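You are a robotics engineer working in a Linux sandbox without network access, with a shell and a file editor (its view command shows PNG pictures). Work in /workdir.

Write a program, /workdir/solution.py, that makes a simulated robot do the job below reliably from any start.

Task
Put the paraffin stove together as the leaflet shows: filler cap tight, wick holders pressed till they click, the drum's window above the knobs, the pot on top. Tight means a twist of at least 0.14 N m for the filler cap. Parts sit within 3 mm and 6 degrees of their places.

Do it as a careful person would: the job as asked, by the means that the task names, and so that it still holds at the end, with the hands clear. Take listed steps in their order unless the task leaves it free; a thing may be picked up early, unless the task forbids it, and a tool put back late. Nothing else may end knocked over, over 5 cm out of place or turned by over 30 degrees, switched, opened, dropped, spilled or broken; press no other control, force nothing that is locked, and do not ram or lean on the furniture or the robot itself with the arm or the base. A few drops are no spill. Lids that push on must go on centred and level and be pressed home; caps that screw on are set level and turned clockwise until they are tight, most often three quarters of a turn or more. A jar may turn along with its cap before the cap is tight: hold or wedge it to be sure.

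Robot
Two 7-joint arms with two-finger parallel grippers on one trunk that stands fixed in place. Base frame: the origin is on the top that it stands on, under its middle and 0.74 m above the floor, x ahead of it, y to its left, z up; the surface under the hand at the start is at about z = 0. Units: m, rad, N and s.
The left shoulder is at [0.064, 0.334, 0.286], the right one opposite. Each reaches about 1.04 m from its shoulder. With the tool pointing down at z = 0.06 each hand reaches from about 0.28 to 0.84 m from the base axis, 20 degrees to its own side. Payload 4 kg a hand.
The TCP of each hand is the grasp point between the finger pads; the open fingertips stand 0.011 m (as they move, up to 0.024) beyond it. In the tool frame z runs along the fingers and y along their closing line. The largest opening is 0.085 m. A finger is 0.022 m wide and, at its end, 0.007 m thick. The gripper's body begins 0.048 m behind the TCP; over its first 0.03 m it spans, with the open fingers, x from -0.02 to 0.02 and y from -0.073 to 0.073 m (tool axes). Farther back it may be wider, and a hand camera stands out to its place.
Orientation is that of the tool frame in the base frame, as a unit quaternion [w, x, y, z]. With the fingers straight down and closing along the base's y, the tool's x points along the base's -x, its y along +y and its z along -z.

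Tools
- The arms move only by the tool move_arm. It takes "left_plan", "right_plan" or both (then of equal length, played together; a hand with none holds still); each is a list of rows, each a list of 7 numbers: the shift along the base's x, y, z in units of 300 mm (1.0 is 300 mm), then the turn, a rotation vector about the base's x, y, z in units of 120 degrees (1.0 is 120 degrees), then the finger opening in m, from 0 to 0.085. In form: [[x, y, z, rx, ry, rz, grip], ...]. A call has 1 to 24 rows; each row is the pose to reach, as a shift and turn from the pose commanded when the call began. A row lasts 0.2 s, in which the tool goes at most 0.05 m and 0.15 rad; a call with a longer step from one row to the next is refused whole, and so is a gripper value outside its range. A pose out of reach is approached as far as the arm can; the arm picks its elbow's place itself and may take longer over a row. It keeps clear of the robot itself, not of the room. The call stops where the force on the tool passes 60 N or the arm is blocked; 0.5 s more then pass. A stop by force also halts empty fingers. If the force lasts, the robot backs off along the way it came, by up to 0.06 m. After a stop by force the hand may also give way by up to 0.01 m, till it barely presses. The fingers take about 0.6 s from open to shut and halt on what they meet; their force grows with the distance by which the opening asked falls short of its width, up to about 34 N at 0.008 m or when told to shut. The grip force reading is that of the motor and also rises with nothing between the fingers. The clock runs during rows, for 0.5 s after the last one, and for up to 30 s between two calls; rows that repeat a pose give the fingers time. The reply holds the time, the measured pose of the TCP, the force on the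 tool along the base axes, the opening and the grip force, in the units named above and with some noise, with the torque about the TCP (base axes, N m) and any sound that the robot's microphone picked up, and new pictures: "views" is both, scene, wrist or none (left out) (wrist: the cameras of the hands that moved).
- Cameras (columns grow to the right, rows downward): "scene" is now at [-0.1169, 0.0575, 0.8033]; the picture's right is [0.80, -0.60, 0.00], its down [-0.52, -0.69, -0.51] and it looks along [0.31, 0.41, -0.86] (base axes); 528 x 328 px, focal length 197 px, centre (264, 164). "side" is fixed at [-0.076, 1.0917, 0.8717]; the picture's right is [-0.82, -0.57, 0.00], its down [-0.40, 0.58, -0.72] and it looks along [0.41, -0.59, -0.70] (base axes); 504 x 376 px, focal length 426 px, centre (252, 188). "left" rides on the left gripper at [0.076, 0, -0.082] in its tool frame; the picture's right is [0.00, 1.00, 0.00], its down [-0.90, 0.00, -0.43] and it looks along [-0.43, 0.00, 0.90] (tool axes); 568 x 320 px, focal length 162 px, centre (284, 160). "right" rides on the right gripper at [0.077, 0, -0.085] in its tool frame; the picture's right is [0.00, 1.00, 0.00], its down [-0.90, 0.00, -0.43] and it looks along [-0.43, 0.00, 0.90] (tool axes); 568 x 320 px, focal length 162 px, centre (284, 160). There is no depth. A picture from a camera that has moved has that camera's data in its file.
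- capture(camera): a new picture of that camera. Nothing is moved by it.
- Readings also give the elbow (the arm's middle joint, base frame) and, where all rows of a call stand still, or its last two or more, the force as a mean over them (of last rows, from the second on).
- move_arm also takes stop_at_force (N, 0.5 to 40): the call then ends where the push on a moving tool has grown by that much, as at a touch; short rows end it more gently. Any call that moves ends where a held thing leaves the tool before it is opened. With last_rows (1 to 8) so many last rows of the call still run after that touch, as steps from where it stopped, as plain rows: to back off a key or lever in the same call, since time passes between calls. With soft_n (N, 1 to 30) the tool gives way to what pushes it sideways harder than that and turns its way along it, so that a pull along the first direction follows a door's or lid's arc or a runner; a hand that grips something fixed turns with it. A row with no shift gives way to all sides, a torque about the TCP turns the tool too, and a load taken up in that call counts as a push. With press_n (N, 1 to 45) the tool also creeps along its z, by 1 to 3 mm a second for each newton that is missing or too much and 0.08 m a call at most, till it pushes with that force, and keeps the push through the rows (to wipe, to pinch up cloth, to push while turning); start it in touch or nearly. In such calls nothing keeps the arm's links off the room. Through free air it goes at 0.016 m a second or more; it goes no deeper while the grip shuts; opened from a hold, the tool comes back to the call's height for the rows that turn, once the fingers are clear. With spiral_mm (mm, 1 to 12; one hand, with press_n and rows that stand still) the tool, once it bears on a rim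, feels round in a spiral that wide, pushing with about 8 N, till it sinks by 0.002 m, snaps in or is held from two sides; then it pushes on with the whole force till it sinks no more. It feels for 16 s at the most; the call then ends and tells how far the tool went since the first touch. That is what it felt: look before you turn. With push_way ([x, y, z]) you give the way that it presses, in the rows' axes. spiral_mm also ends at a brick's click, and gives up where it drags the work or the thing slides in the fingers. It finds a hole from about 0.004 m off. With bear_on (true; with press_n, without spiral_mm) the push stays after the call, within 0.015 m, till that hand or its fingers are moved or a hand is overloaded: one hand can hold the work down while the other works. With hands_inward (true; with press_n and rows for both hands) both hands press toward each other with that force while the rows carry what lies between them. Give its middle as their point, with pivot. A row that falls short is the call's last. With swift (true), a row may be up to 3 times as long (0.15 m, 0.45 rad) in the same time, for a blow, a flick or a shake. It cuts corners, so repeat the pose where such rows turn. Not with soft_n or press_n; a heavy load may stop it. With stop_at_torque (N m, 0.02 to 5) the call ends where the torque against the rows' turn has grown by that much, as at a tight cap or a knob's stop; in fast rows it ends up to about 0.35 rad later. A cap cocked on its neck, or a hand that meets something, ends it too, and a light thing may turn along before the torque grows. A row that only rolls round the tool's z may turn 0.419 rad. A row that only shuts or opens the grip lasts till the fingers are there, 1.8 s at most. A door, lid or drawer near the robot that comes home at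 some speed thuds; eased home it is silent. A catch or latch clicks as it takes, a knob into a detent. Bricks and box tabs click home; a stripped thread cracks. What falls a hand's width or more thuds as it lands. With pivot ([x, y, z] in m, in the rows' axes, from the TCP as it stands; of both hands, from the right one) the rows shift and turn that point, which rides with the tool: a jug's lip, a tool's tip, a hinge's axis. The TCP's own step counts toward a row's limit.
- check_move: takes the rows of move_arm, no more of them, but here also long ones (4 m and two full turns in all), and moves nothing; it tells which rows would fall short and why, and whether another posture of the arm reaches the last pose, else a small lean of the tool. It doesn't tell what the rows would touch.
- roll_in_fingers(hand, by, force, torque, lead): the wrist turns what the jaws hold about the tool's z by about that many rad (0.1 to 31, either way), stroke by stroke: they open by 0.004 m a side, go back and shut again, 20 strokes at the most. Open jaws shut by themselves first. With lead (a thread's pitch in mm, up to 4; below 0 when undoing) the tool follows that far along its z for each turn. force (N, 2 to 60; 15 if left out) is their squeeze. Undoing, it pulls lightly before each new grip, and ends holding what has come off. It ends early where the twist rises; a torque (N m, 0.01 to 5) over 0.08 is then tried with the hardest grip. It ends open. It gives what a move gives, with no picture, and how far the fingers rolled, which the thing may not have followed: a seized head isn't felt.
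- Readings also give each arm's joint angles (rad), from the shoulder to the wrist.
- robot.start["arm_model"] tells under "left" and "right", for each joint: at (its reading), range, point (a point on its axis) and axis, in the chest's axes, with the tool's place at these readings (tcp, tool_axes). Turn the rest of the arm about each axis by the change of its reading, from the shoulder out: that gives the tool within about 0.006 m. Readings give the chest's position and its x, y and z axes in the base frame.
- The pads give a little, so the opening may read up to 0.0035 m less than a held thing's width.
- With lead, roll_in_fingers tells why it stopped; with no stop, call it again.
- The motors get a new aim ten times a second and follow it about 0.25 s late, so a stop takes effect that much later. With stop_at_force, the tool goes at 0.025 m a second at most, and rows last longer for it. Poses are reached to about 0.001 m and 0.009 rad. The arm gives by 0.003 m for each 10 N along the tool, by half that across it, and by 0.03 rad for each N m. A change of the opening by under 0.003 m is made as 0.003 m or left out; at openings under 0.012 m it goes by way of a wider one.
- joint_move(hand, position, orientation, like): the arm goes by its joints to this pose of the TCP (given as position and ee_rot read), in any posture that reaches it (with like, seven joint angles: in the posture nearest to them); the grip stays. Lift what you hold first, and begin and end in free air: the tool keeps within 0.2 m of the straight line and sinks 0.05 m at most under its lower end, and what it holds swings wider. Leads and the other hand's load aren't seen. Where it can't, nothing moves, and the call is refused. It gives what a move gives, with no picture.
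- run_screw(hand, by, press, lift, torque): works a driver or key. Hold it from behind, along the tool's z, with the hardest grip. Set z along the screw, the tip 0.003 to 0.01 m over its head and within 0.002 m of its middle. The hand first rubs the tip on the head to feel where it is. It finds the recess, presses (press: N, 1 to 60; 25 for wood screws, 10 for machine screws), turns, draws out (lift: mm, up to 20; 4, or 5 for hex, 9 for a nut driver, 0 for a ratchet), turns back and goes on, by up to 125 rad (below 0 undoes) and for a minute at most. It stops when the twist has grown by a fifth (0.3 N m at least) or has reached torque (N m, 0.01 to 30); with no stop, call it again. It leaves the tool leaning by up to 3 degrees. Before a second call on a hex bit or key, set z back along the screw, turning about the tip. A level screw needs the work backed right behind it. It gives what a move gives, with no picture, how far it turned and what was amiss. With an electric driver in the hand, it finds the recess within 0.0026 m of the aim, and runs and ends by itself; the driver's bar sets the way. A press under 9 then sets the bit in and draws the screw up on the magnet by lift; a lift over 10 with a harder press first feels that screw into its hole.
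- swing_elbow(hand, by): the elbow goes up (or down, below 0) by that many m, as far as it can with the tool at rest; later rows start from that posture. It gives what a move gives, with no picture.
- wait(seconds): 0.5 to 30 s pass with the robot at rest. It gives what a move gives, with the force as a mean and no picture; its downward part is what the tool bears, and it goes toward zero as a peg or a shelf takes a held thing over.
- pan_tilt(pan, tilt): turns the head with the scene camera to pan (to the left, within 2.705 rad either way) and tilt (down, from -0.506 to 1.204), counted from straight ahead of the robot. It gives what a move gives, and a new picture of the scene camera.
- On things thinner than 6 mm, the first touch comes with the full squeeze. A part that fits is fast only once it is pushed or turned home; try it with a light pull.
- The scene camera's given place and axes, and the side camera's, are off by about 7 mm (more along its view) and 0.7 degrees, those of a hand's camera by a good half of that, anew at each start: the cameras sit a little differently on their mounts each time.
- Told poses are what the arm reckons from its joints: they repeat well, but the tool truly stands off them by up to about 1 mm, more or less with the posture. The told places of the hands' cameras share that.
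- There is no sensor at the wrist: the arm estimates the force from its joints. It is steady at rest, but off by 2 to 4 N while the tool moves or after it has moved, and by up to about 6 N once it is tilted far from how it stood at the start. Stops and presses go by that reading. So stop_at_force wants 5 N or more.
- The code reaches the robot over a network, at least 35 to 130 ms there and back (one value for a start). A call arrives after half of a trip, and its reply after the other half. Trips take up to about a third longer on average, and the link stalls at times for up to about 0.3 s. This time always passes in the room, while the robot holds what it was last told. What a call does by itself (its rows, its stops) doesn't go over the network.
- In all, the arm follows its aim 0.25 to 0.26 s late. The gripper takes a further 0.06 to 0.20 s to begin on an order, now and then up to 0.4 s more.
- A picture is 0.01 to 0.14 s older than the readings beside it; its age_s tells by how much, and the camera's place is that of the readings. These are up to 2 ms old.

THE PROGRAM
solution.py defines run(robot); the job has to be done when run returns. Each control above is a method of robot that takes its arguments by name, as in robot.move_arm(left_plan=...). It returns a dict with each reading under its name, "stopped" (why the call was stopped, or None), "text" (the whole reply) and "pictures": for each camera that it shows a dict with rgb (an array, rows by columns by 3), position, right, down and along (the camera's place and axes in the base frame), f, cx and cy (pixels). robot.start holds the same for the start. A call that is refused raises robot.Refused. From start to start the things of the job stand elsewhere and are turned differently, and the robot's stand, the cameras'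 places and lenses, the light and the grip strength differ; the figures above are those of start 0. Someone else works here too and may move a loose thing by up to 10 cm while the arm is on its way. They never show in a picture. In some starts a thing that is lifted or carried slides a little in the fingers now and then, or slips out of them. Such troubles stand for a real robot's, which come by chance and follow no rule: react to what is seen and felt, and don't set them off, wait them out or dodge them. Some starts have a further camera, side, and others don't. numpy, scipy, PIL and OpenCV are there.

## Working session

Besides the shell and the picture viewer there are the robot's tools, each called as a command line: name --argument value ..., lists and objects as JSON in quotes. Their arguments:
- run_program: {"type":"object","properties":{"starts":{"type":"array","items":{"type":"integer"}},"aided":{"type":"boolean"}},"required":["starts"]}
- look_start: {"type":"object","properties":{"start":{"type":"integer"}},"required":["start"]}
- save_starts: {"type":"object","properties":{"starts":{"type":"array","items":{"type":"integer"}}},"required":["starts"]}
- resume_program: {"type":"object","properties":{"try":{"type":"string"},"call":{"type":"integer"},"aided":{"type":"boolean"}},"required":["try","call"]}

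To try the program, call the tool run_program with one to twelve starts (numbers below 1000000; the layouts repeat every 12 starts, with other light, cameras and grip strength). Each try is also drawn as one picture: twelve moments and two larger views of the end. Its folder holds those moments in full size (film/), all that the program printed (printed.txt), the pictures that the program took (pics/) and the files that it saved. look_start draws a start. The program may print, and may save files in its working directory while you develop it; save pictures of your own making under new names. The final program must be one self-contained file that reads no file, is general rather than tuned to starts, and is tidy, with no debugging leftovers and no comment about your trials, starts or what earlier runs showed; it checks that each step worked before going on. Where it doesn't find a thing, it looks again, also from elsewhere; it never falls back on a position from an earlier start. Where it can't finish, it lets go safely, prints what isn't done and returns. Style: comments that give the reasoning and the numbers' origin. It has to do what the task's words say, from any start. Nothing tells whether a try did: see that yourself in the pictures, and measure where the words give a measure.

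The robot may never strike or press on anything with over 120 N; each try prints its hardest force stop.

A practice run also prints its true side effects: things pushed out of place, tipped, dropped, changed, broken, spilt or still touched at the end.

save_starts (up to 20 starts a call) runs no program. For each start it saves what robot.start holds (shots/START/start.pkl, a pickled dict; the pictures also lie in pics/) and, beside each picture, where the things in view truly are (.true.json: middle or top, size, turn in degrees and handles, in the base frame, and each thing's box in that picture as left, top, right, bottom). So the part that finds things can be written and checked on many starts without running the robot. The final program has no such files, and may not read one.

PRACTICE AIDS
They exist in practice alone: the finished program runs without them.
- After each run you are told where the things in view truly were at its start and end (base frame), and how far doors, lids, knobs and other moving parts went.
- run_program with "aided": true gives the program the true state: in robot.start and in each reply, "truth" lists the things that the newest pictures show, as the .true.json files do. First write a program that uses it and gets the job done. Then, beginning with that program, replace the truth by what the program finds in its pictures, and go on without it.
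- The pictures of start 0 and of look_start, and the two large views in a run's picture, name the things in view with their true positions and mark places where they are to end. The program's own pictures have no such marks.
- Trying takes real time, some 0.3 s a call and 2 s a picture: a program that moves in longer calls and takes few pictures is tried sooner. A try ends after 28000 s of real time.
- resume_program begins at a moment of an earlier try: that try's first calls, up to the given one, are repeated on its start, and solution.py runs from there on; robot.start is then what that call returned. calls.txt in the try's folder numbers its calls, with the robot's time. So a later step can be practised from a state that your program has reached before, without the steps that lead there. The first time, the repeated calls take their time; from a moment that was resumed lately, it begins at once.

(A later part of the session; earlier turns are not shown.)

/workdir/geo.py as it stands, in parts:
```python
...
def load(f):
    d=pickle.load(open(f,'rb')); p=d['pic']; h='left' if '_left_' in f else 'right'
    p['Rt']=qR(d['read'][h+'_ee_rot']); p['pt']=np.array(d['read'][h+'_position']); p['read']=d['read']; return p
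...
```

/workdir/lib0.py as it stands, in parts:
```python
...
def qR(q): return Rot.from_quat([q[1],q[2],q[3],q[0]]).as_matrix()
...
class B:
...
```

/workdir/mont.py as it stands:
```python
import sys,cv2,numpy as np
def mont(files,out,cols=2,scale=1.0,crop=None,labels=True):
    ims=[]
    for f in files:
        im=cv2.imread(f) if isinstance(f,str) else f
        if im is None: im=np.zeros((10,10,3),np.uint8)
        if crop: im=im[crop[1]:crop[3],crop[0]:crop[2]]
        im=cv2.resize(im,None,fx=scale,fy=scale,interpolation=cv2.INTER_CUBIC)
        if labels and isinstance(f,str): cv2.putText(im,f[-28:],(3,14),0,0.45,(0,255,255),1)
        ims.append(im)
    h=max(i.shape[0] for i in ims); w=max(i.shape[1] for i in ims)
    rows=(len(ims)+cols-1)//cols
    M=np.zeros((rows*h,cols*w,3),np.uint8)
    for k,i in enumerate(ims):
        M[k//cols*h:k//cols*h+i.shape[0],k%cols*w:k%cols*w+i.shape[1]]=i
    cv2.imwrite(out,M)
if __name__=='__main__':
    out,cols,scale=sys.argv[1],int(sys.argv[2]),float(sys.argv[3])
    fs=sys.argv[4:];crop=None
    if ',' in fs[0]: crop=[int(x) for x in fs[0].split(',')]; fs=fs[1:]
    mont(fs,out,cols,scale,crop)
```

View /workdir/v/c1.png

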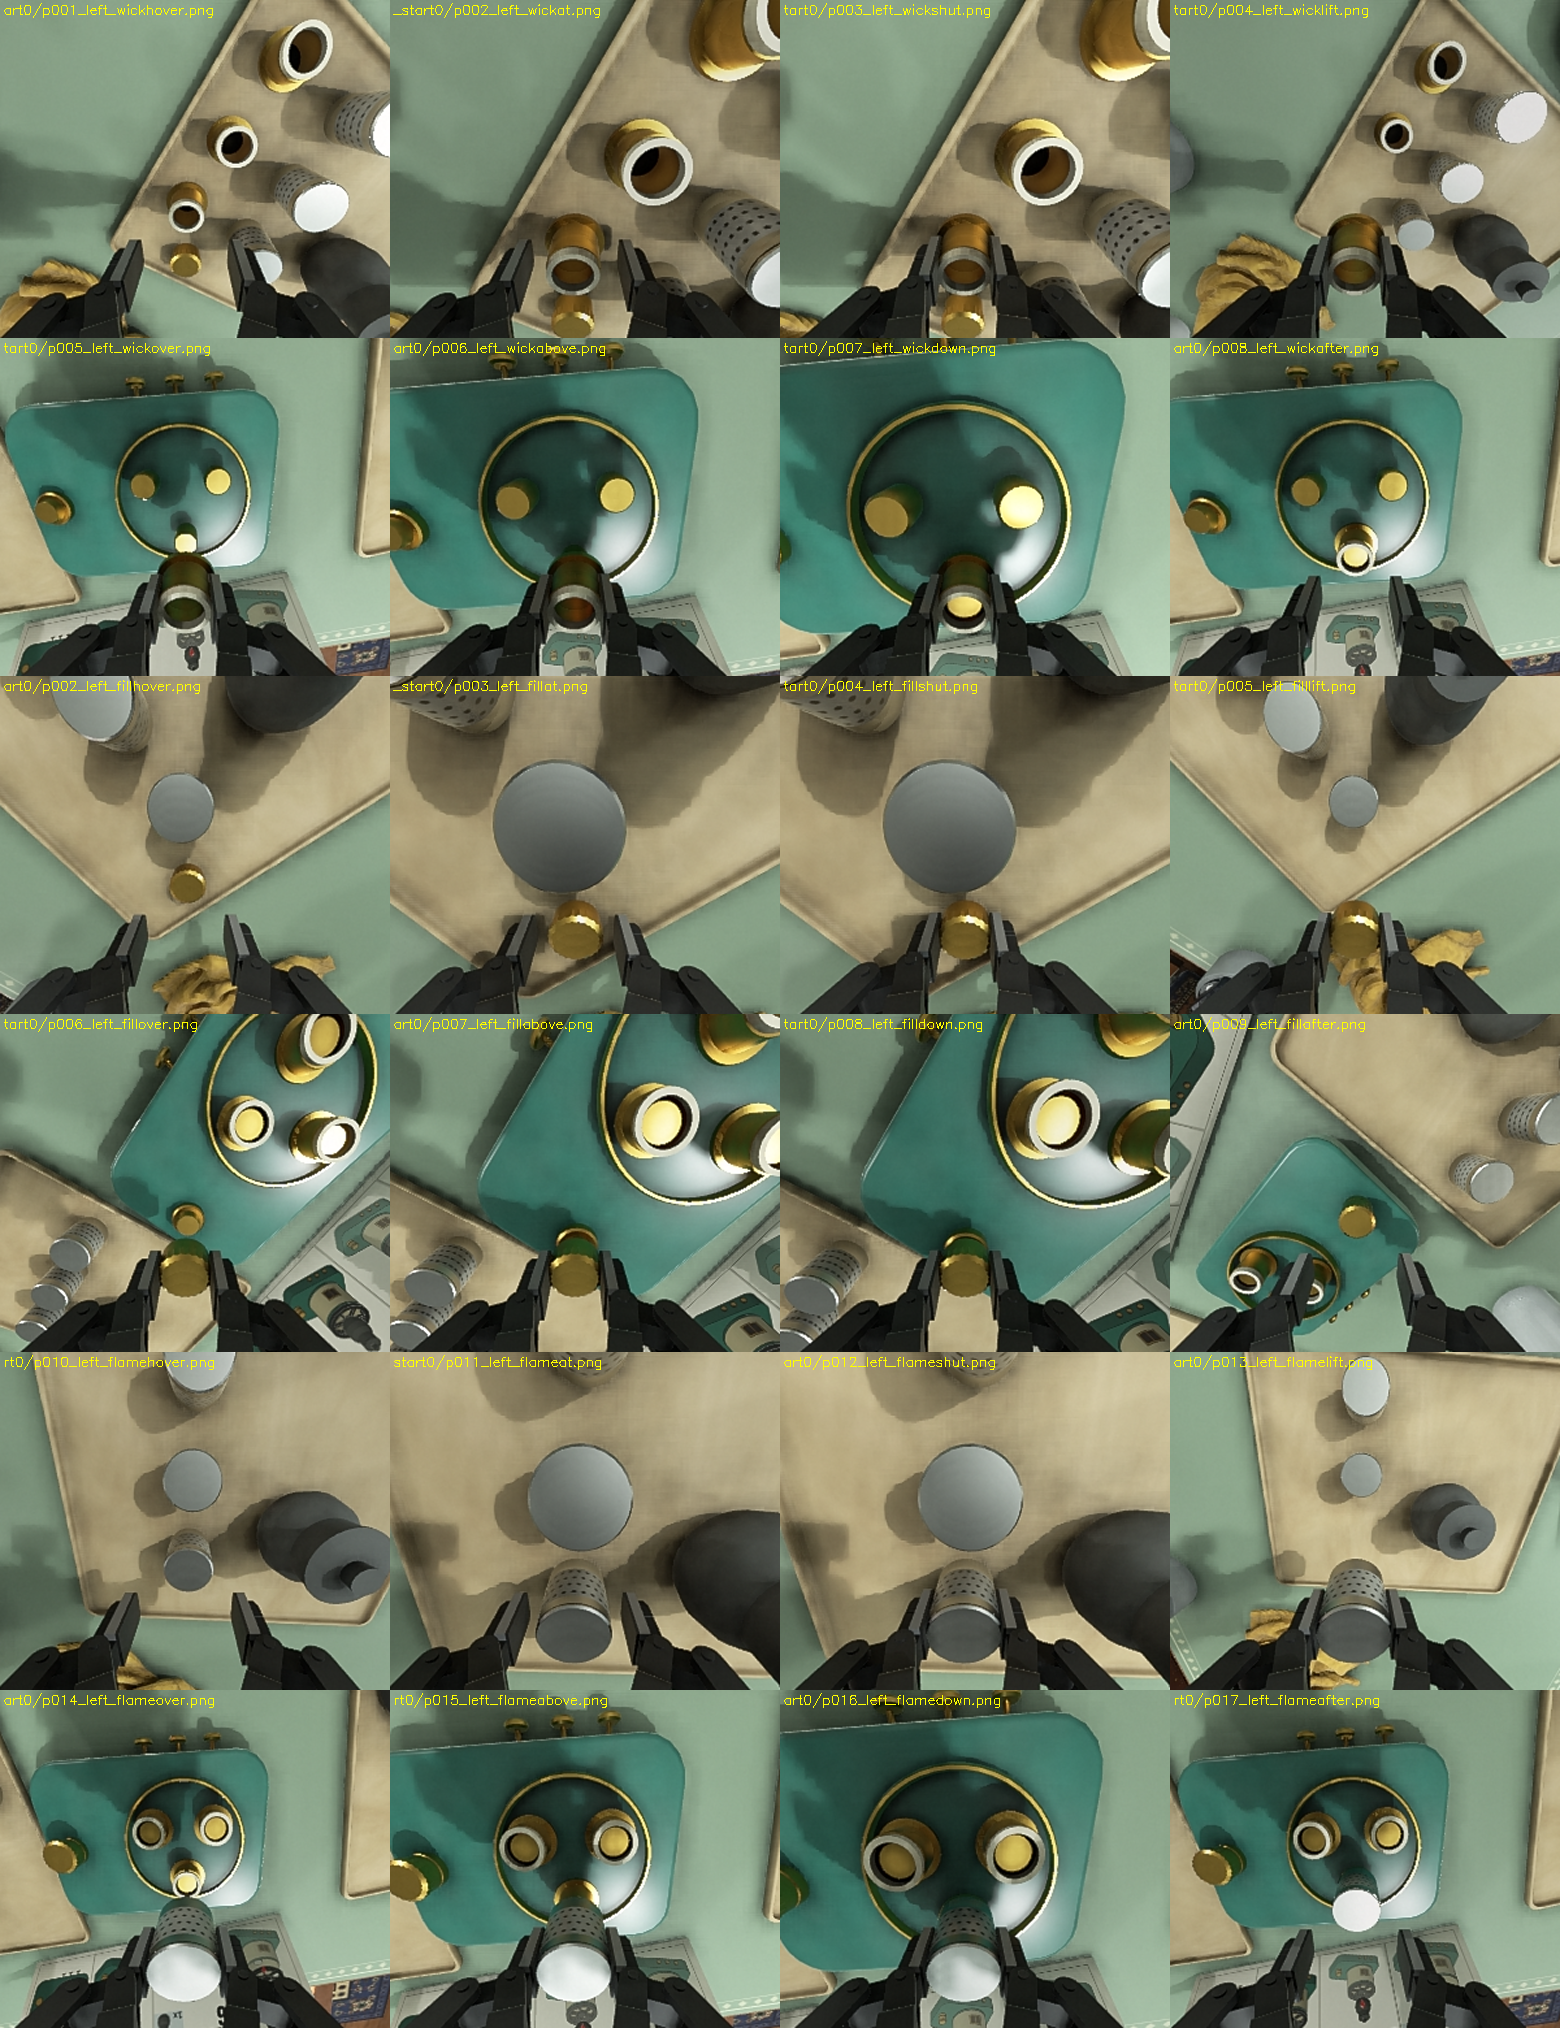

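```bash
cd /workdir && python3 mont.py v/c2.png 4 0.8 runs/008_start0/p00[2-9]*.png runs/008_start0/p01[0-9]*.png runs/008_start0/p02[0-9]*.png
```

```text
(no output)
```

View /workdir/v/c2.png

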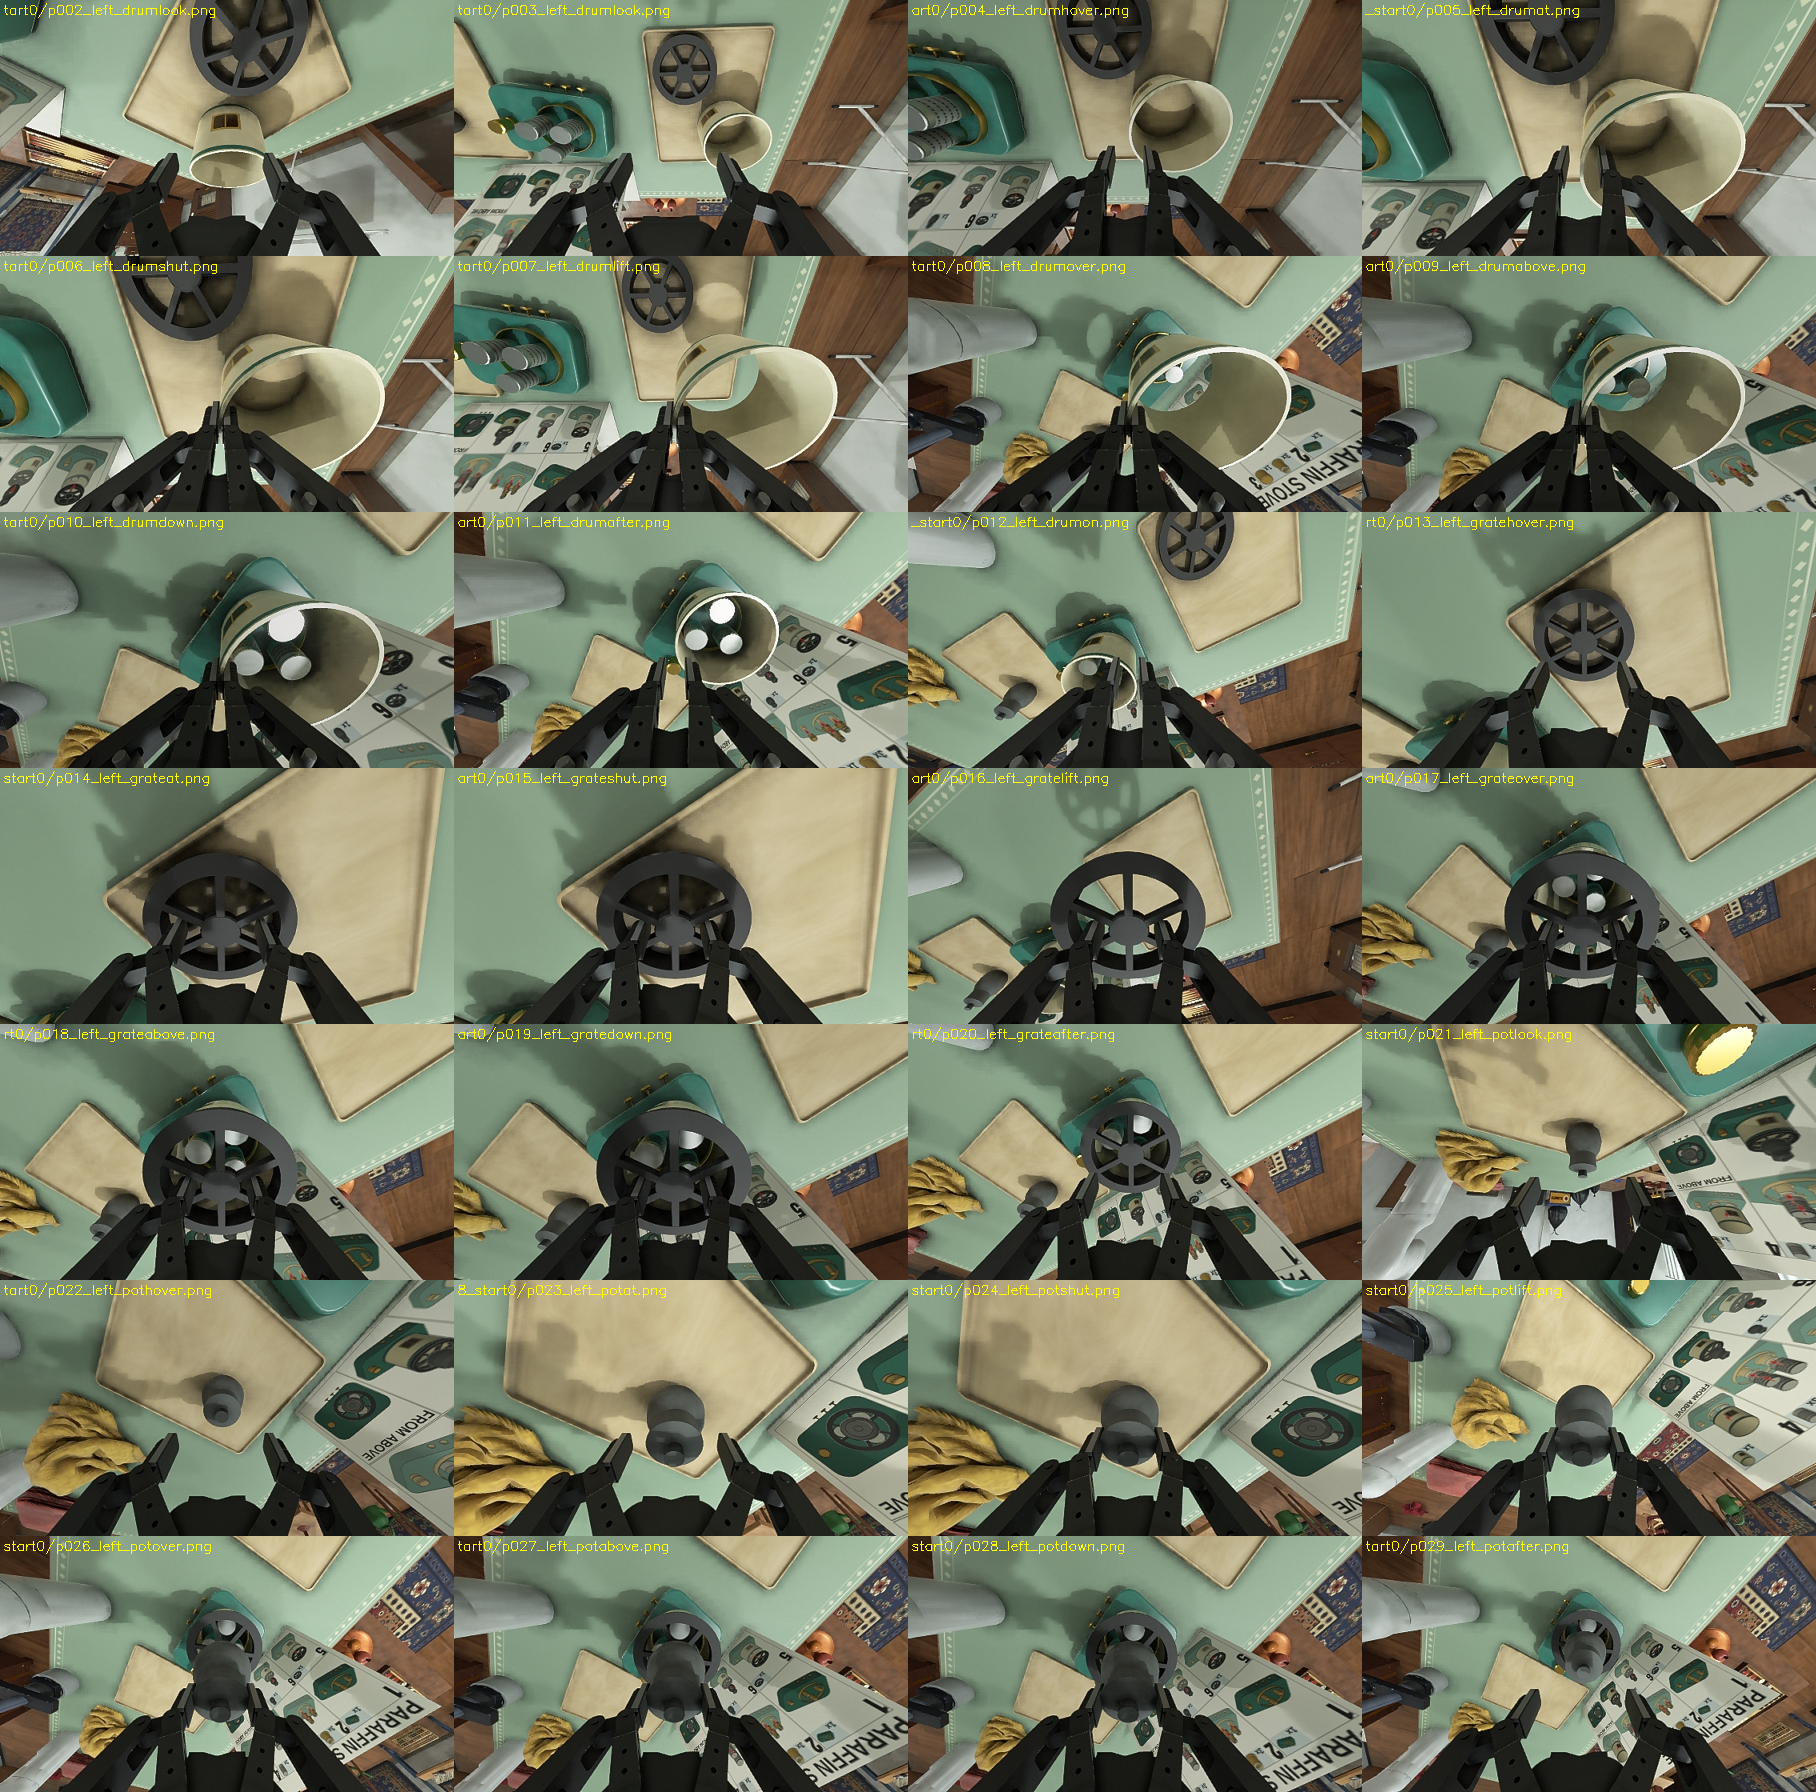

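```bash
cd /workdir && df -h . | tail -1 && python3 - <<'E'
import cv2,glob,json,pickle,numpy as np
from mont import mont
def c(f,x,y,h,s=420):
    im=cv2.imread(glob.glob(f)[0]); return cv2.resize(cv2.getRectSubPix(im,(2*h,2*h),(x,y)),(s,s),interpolation=cv2.INTER_CUBIC)
L=[c('runs/006_start0/p002*.png',335,125,45),c('runs/006_start0/p001*.png',365,42,40),c('runs/006_start0/p001*.png',370,150,40),c('runs/007_start0/p003*.png',276,192,32),
c('runs/007_start0/p011*.png',276,200,50),c('runs/008_start0/p021*.png',275,158,45),c('runs/008_start0/p023*.png',276,180,60),c('runs/007_start0/p013*.png',352,132,45),
c('runs/008_start0/p002*.png',288,180,62),c('runs/008_start0/p013*.png',278,152,70),c('runs/008_start0/p016*.png',276,185,105),c('runs/007_start0/p007*.png',350,80,55)]
mont(L,'v/z.png',4)
S={}
for s in range(12):
    for f in glob.glob(f'shots/{s}/pics/*.true.json'):
        d=json.load(open(f)); 
        for t in (d if isinstance(d,list) else d['things']): S.setdefault(t['name'],set()).add((tuple(t['size']),tuple(t['foot_top_z'])))
for k,v in S.items(): print(k,v)
st=pickle.load(open('shots/0/start.pkl','rb')); print(st['arm_model']['left']['range']); print({k:v for k,v in st['pictures']['left'].items() if k!='rgb'})
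E
```

```text
/dev/vda        252G  1.6G   80G   2% /Traceback (most recent call last):
  File "<stdin>", line 13, in <module>
KeyError: 'size'
```

View /workdir/v/z.png

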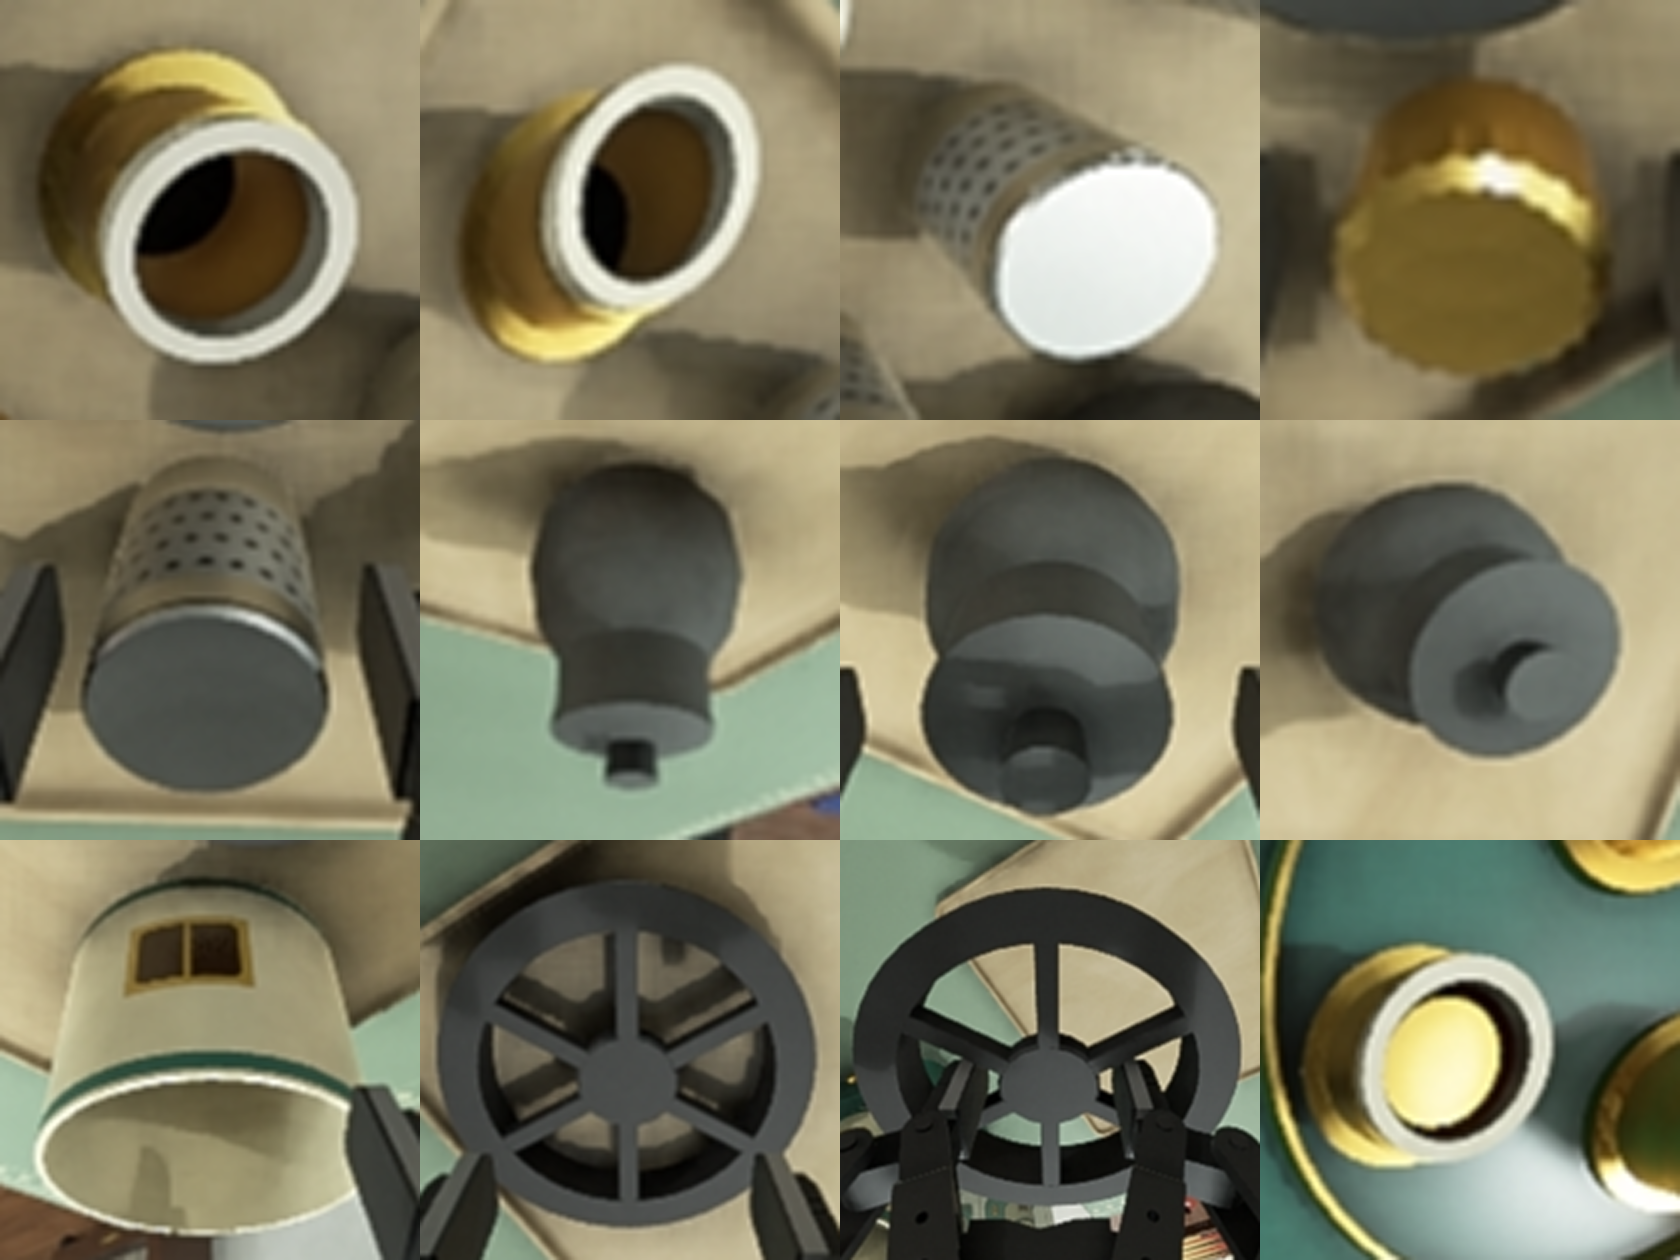

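```bash
cd /workdir && python3 - <<'E'
import cv2,glob,json,pickle,numpy as np
d=json.load(open('shots/0/pics/000_left.true.json')); L=d if isinstance(d,list) else d['things']; print(L[0]); print(L[-1])
S={}
for s in range(12):
    for f in glob.glob(f'shots/{s}/pics/*.true.json'):
        d=json.load(open(f)); 
        for t in (d if isinstance(d,list) else d['things']): S.setdefault(t['name'],set()).add((str([v for k,v in t.items() if 'size' in k]),tuple(t['foot_top_z'])))
for k,v in S.items(): print(k,v)
st=pickle.load(open('shots/0/start.pkl','rb')); print(st['arm_model']['left']['range']); print({k:v for k,v in st['pictures']['left'].items() if k!='rgb'})
from lib0 import *
for s in range(12):
    st=pickle.load(open(f'shots/{s}/start.pkl','rb'))
    o=[]
    for h in('left','right'):
        p=st['pictures'][h];R=qR(st[h+'_ee_rot']);o.append((np.round((p['position']-np.array(st[h+'_position']))@R,4).tolist(),np.round(np.array(p['along'])@R,3).tolist(),round(p['f'],1)))
    print(s,o,st['pictures']['scene']['f'],st['chest position'],np.round(st['arm_model']['left']['point'][1],3))
E
grep -h "TRUE" runs/00[678]_start0/printed.txt | cut -c1-110 | head -60
```

```text
{'name': 'stove tank', 'centre': [0.342, 0.464, 0.039], 'size': [0.25, 0.191, 0.078], 'yaw': -102.0, 'tilt': 0, 'foot_top_z': [0.0, 0.078], 'box': [231, 40, 361, 150]}
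{'name': 'stove leaflet', 'centre': [0.662, 0.355, 0.133], 'size': [0.42, 0.193, 0.265], 'yaw': -89.0, 'tilt': 0, 'foot_top_z': [0.0, 0.265], 'box': [138, 180, 340, 320]}
   TRUE wick holder [0.394, 0.418, 0.068] 174.0 0 [0.05, 0.086]
   TRUE wick holder [0.404, 0.482, 0.068] -110.0 0 [0.05, 0.086]
   TRUE wick holder [0.454, 0.441, 0.068] -47.0 0 [0.05, 0.086]
   TRUE filler cap [0.398, 0.323, 0.078] -24.0 0 [0.067, 0.088]
   TRUE filler cap [0.398, 0.323, 0.074] 8.0 0 [0.063, 0.084]
   TRUE stove tank [0.405, 0.416, 0.039] -99.0 0 [0.0, 0.078]
   TRUE filler cap [0.398, 0.323, 0.073] 159.0 0 [0.062, 0.083]
   TRUE stove tank [0.405, 0.416, 0.039] -99.0 0 [0.0, 0.078]
   TRUE flame cap [0.311, 0.225, 0.034] -93.0 0 [0.006, 0.061]
   TRUE flame cap [0.307, 0.156, 0.034] -93.0 0 [0.006, 0.061]
   TRUE flame cap [0.454, 0.442, 0.083] -16.0 0 [0.055, 0.11]
   TRUE flame cap [0.311, 0.225, 0.034] -93.0 0 [0.006, 0.061]
   TRUE flame cap [0.403, 0.483, 0.083] -76.0 0 [0.055, 0.11]
   TRUE flame cap [0.454, 0.442, 0.083] -16.0 0 [0.055, 0.11]
   TRUE flame cap [0.394, 0.419, 0.083] -136.0 0 [0.055, 0.11]
   TRUE flame cap [0.403, 0.483, 0.083] -76.0 0 [0.055, 0.11]
   TRUE flame cap [0.454, 0.442, 0.083] -16.0 0 [0.055, 0.11]
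   TRUE stove drum [0.425, 0.844, 0.2] -37.0 1 [0.144, 0.256]
   TRUE stove drum [0.417, 0.448, 0.105] -99.0 0 [0.05, 0.16]
   TRUE pot grate [0.29, 0.737, 0.216] -88.0 0 [0.205, 0.227]
   TRUE pot grate [0.418, 0.449, 0.162] -99.0 0 [0.151, 0.173]
   TRUE stove drum [0.418, 0.449, 0.105] -99.0 0 [0.05, 0.16]
   TRUE stone dizi pot [0.404, 0.109, 0.26] -93.0 0 [0.206, 0.314]
   TRUE stone dizi pot [0.416, 0.45, 0.227] -93.0 0 [0.173, 0.281]
   TRUE pot grate [0.418, 0.449, 0.162] -99.0 0 [0.151, 0.173]Traceback (most recent call last):
  File "<stdin>", line 7, in <module>
KeyError: 'foot_top_z'
```

```bash
cd /workdir && python3 - <<'E'
import cv2,glob,json,pickle,numpy as np
S={}
for s in range(12):
    for f in glob.glob(f'shots/{s}/pics/*.true.json'):
        d=json.load(open(f)); 
        for t in (d if isinstance(d,list) else d['things']): S.setdefault(t['name'],set()).add((str(t.get('size')),str(t.get('foot_top_z'))))
for k,v in S.items(): print(k,v)
st=pickle.load(open('shots/0/start.pkl','rb')); print(st['arm_model']['left']['range']); print({k:v for k,v in st['pictures']['left'].items() if k!='rgb'})
from lib0 import *
for s in range(12):
    st=pickle.load(open(f'shots/{s}/start.pkl','rb'))
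    o=[]
    for h in('left','right'):
        p=st['pictures'][h];R=qR(st[h+'_ee_rot']);o.append((np.round((p['position']-np.array(st[h+'_position']))@R,4).tolist(),round(p['f'],1)))
    print(s,o,round(st['pictures']['scene']['f']),st['chest position'],np.round(st['arm_model']['left']['point'][1],3))
print(np.round(st['arm_model']['left']['point'],3).tolist())
E
```

```text
stove tank {('[0.25, 0.191, 0.078]', '[0.0, 0.078]')}
flame cap {('[0.041, 0.041, 0.055]', '[0.006, 0.061]')}
stove drum {('[0.14, 0.14, 0.11]', '[0.006, 0.116]')}
pot grate {('[0.144, 0.144, 0.022]', '[0.006, 0.028]')}
stone dizi pot {('[0.078, 0.078, 0.108]', '[0.006, 0.114]')}
wick holder {('[0.041, 0.039, 0.036]', '[0.006, 0.042]')}
filler cap {('[0.033, 0.033, 0.021]', '[0.006, 0.027]')}
right stove tray {('[0.28, 0.35, 0.014]', '[0.0, 0.014]')}
yellow t-shirt {('None', 'None')}
stove leaflet {('[0.42, 0.193, 0.265]', '[0.0, 0.265]')}
left stove tray {('[0.28, 0.35, 0.014]', '[0.0, 0.014]')}
[[-3.05433, 3.05433], [-2.19911, 2.19911], [-3.05433, 3.05433], [0.03491, 2.53073], [-3.05433, 3.05433], [-2.04204, 2.04204], [-3.05433, 3.05433]]
{'position': array([0.3194, 0.4355, 0.39  ]), 'right': array([1.4e-03, 1.0e+00, 9.0e-04]), 'down': array([ 0.9028, -0.0016,  0.43  ]), 'along': array([ 4.301e-01,  2.000e-04, -9.028e-01]), 'f': 161.6, 'cx': 284.0, 'cy': 160.0, 'age_s': 0.038}
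0 [([0.0765, 0.0015, -0.0829], 161.6), ([0.0767, -0.001, -0.0845], 161.6)] 197 [-0.0001, -0.0001, 0.286] [0.064 0.334 0.   ]
1 [([0.076, -0.0005, -0.0854], 161.6), ([0.0771, 0.0004, -0.0844], 161.6)] 206 [0.0002, 0.0001, 0.2859] [0.059 0.335 0.   ]
2 [([0.0763, -0.0005, -0.0851], 161.6), ([0.0773, 0.0003, -0.0843], 161.6)] 213 [-0.0001, 0.0001, 0.2857] [0.064 0.334 0.   ]
3 [([0.0759, -0.0008, -0.0854], 161.6), ([0.077, 0.0004, -0.0845], 161.6)] 236 [0.0001, 0.0001, 0.2858] [0.059 0.335 0.   ]
4 [([0.0775, -0.0006, -0.0852], 161.6), ([0.0766, 0.0002, -0.0846], 161.6)] 228 [0.0001, -0.0001, 0.2857] [0.059 0.335 0.   ]
5 [([0.0779, -0.0004, -0.0851], 161.6), ([0.0761, 0.0003, -0.0847], 161.6)] 241 [-0.0001, -0.0001, 0.2858] [0.058 0.335 0.   ]
6 [([0.0754, 0.0003, -0.0852], 161.6), ([0.0773, 0.0, -0.0845], 161.6)] 250 [-0.0001, 0.0001, 0.2858] [0.058 0.335 0.   ]
7 [([0.0758, -0.0013, -0.0858], 161.6), ([0.0773, 0.0009, -0.0843], 161.6)] 244 [-0.0001, -0.0001, 0.2857] [0.063 0.334 0.   ]
8 [([0.0768, 0.0012, -0.0852], 161.6), ([0.0772, -0.0005, -0.0846], 161.6)] 208 [0.0, -0.0, 0.2857] [0.058 0.335 0.   ]
9 [([0.0759, 0.0006, -0.0851], 161.6), ([0.0775, -0.0003, -0.0844], 161.6)] 212 [0.0, -0.0, 0.2858] [0.058 0.335 0.   ]
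10 [([0.0769, -0.0014, -0.0851], 161.6), ([0.0766, 0.0004, -0.0845], 161.6)] 241 [-0.0, 0.0001, 0.2857] [0.06  0.335 0.   ]
11 [([0.0767, -0.0011, -0.0851], 161.6), ([0.0766, 0.0003, -0.0847], 161.6)] 217 [-0.0001, -0.0001, 0.2861] [0.06  0.335 0.   ]
[[0.06, 0.33, -0.128], [0.06, 0.335, 0.0], [0.124, 0.341, 0.201], [0.184, 0.335, 0.402], [0.35, 0.211, 0.382], [0.436, 0.15, 0.37], [0.436, 0.15, 0.203]]
```

```bash
cd /workdir && python3 - <<'E'
import cv2,glob,json,pickle,numpy as np
from geo import *
for f in sorted(glob.glob('runs/006_start0/p0*.pkl'))[:32:4]+sorted(glob.glob('runs/004_start7/p0*.pkl'))[:12:3]:
    p=load(f); print(np.round((p['position']-p['pt'])@p['Rt'],4),np.round(np.array(p['along'])@p['Rt'],4),np.round(np.array(p['right'])@p['Rt'],4),p['read']['left_ee_rot'],p['position'])
# colours
for s in range(12):
    st=pickle.load(open(f'shots/{s}/start.pkl','rb'));o=[]
    for c,p in st['pictures'].items():
        im=cv2.GaussianBlur(p['rgb'].astype(np.float32),(0,0),1)+1;R,G,B=im.transpose(2,0,1)
        m=(G>1.08*R)&(G>1.02*B)&(R>0.62*G)&(G>60)
        t=np.median(im[m],0); rg=np.median(R[m]/G[m]);bg=np.median(B[m]/G[m])
        o.append(f'{c[:2]} G{t[1]:.0f} {rg:.2f} {bg:.2f} {m.mean():.2f}')
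    print(s,' | '.join(o))
E
```

```text
[ 0.0772  0.0003 -0.0828] [-4.297e-01 -1.000e-04  9.030e-01] [-0.0000e+00  1.0001e+00  1.0000e-04] [0.001, 0.5, 0.866, -0.001] [0.1902 0.158  0.1914]
[ 0.0766  0.0013 -0.0829] [-0.4298 -0.0014  0.9029] [-1.8e-03  1.0e+00  7.0e-04] [0.0, 0.111, 0.994, 0.002] [0.3791 0.4608 0.2522]
[ 0.0772  0.0005 -0.0828] [-4.300e-01  8.000e-04  9.028e-01] [ 2.0000e-04  1.0001e+00 -1.0000e-03] [-0.08, 0.42, 0.903, 0.034] [0.1951 0.207  0.2033]
[ 0.077 -0.    -0.083] [-0.4296 -0.0014  0.9031] [-9.0e-04  1.0e+00  1.2e-03] [-0.07, 0.591, 0.802, 0.055] [0.3856 0.5393 0.2653]
[ 0.077   0.0008 -0.0826] [-4.299e-01  5.000e-04  9.029e-01] [-1.0000e-04  1.0001e+00 -5.0000e-04] [-0.149, 0.337, 0.928, 0.052] [0.2037 0.258  0.2111]
[ 0.0765 -0.0012 -0.0827] [-0.4306  0.      0.9026] [2.e-04 1.e+00 0.e+00] [-0.061, 0.905, 0.395, 0.144] [0.4222 0.4529 0.2728]
[ 0.0771  0.0003 -0.0831] [-4.305e-01 -7.000e-04  9.027e-01] [0.e+00 1.e+00 7.e-04] [-0.002, 0.5, 0.866, -0.001] [0.2223 0.0991 0.1869]
[ 0.077   0.0001 -0.083 ] [-4.296e-01 -8.000e-04  9.031e-01] [-9.000e-04  9.999e-01  6.000e-04] [0.002, 0.5, 0.866, 0.001] [0.3587 0.3912 0.235 ]
[ 0.0753 -0.0009 -0.0852] [-4.312e-01 -1.000e-04  9.023e-01] [0.e+00 1.e+00 1.e-04] [0.001, 0.001, 1.0, 0.0] [ 0.274  -0.0209  0.3855]
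[ 0.0754 -0.0008 -0.0851] [-4.308e-01 -3.000e-04  9.025e-01] [-1.3e-03  1.0e+00 -3.0e-04] [0.173, 0.002, 0.985, 0.0] [ 0.4548 -0.0608  0.2812]
[ 0.0757 -0.0008 -0.085 ] [-0.4304 -0.002   0.9026] [-0.0017  1.      0.0013] [0.191, -0.003, 0.982, 0.001] [ 0.4299 -0.0622  0.1727]
[ 0.0756 -0.0008 -0.0851] [-4.319e-01 -4.000e-04  9.019e-01] [5.e-04 1.e+00 7.e-04] [-0.002, 0.001, 1.0, 0.001] [ 0.1846 -0.0611  0.1854]
0 sc G176 0.88 0.84 0.19 | ri G150 0.80 0.87 0.45 | le G176 0.84 0.84 0.34 | si G150 0.85 0.84 0.29
1 sc G130 0.82 0.88 0.23 | ri G127 0.80 0.88 0.42 | le G140 0.82 0.89 0.25 | si G133 0.83 0.89 0.21
2 sc G148 0.82 0.87 0.31 | ri G156 0.84 0.85 0.41 | le G143 0.83 0.88 0.29 | si G161 0.86 0.84 0.23
3 sc G137 0.84 0.86 0.28 | ri G136 0.82 0.87 0.41 | le G124 0.81 0.88 0.27 | si G137 0.82 0.89 0.22
4 sc G117 0.86 0.85 0.17 | ri G111 0.84 0.84 0.27 | le G141 0.82 0.88 0.28 | si G130 0.81 0.87 0.37
5 sc G151 0.84 0.89 0.29 | ri G131 0.80 0.90 0.41 | le G152 0.82 0.89 0.24 | si G129 0.83 0.89 0.32
6 sc G141 0.83 0.84 0.25 | ri G145 0.82 0.85 0.40 | le G142 0.85 0.84 0.22 | si G135 0.85 0.85 0.26
7 sc G134 0.83 0.91 0.29 | ri G134 0.80 0.92 0.41 | le G126 0.80 0.92 0.29 | si G141 0.82 0.92 0.19
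8 sc G120 0.84 0.87 0.24 | ri G131 0.86 0.83 0.41 | le G111 0.86 0.84 0.26 | si G133 0.88 0.82 0.25
9 sc G168 0.82 0.90 0.25 | ri G153 0.84 0.89 0.41 | le G161 0.82 0.91 0.36 | si G142 0.84 0.89 0.32
10 sc G143 0.82 0.87 0.33 | ri G119 0.86 0.83 0.36 | le G147 0.82 0.87 0.33 | si G143 0.82 0.87 0.30
11 sc G144 0.84 0.87 0.28 | ri G150 0.84 0.87 0.38 | le G179 0.80 0.90 0.29 | si G164 0.85 0.87 0.19
```

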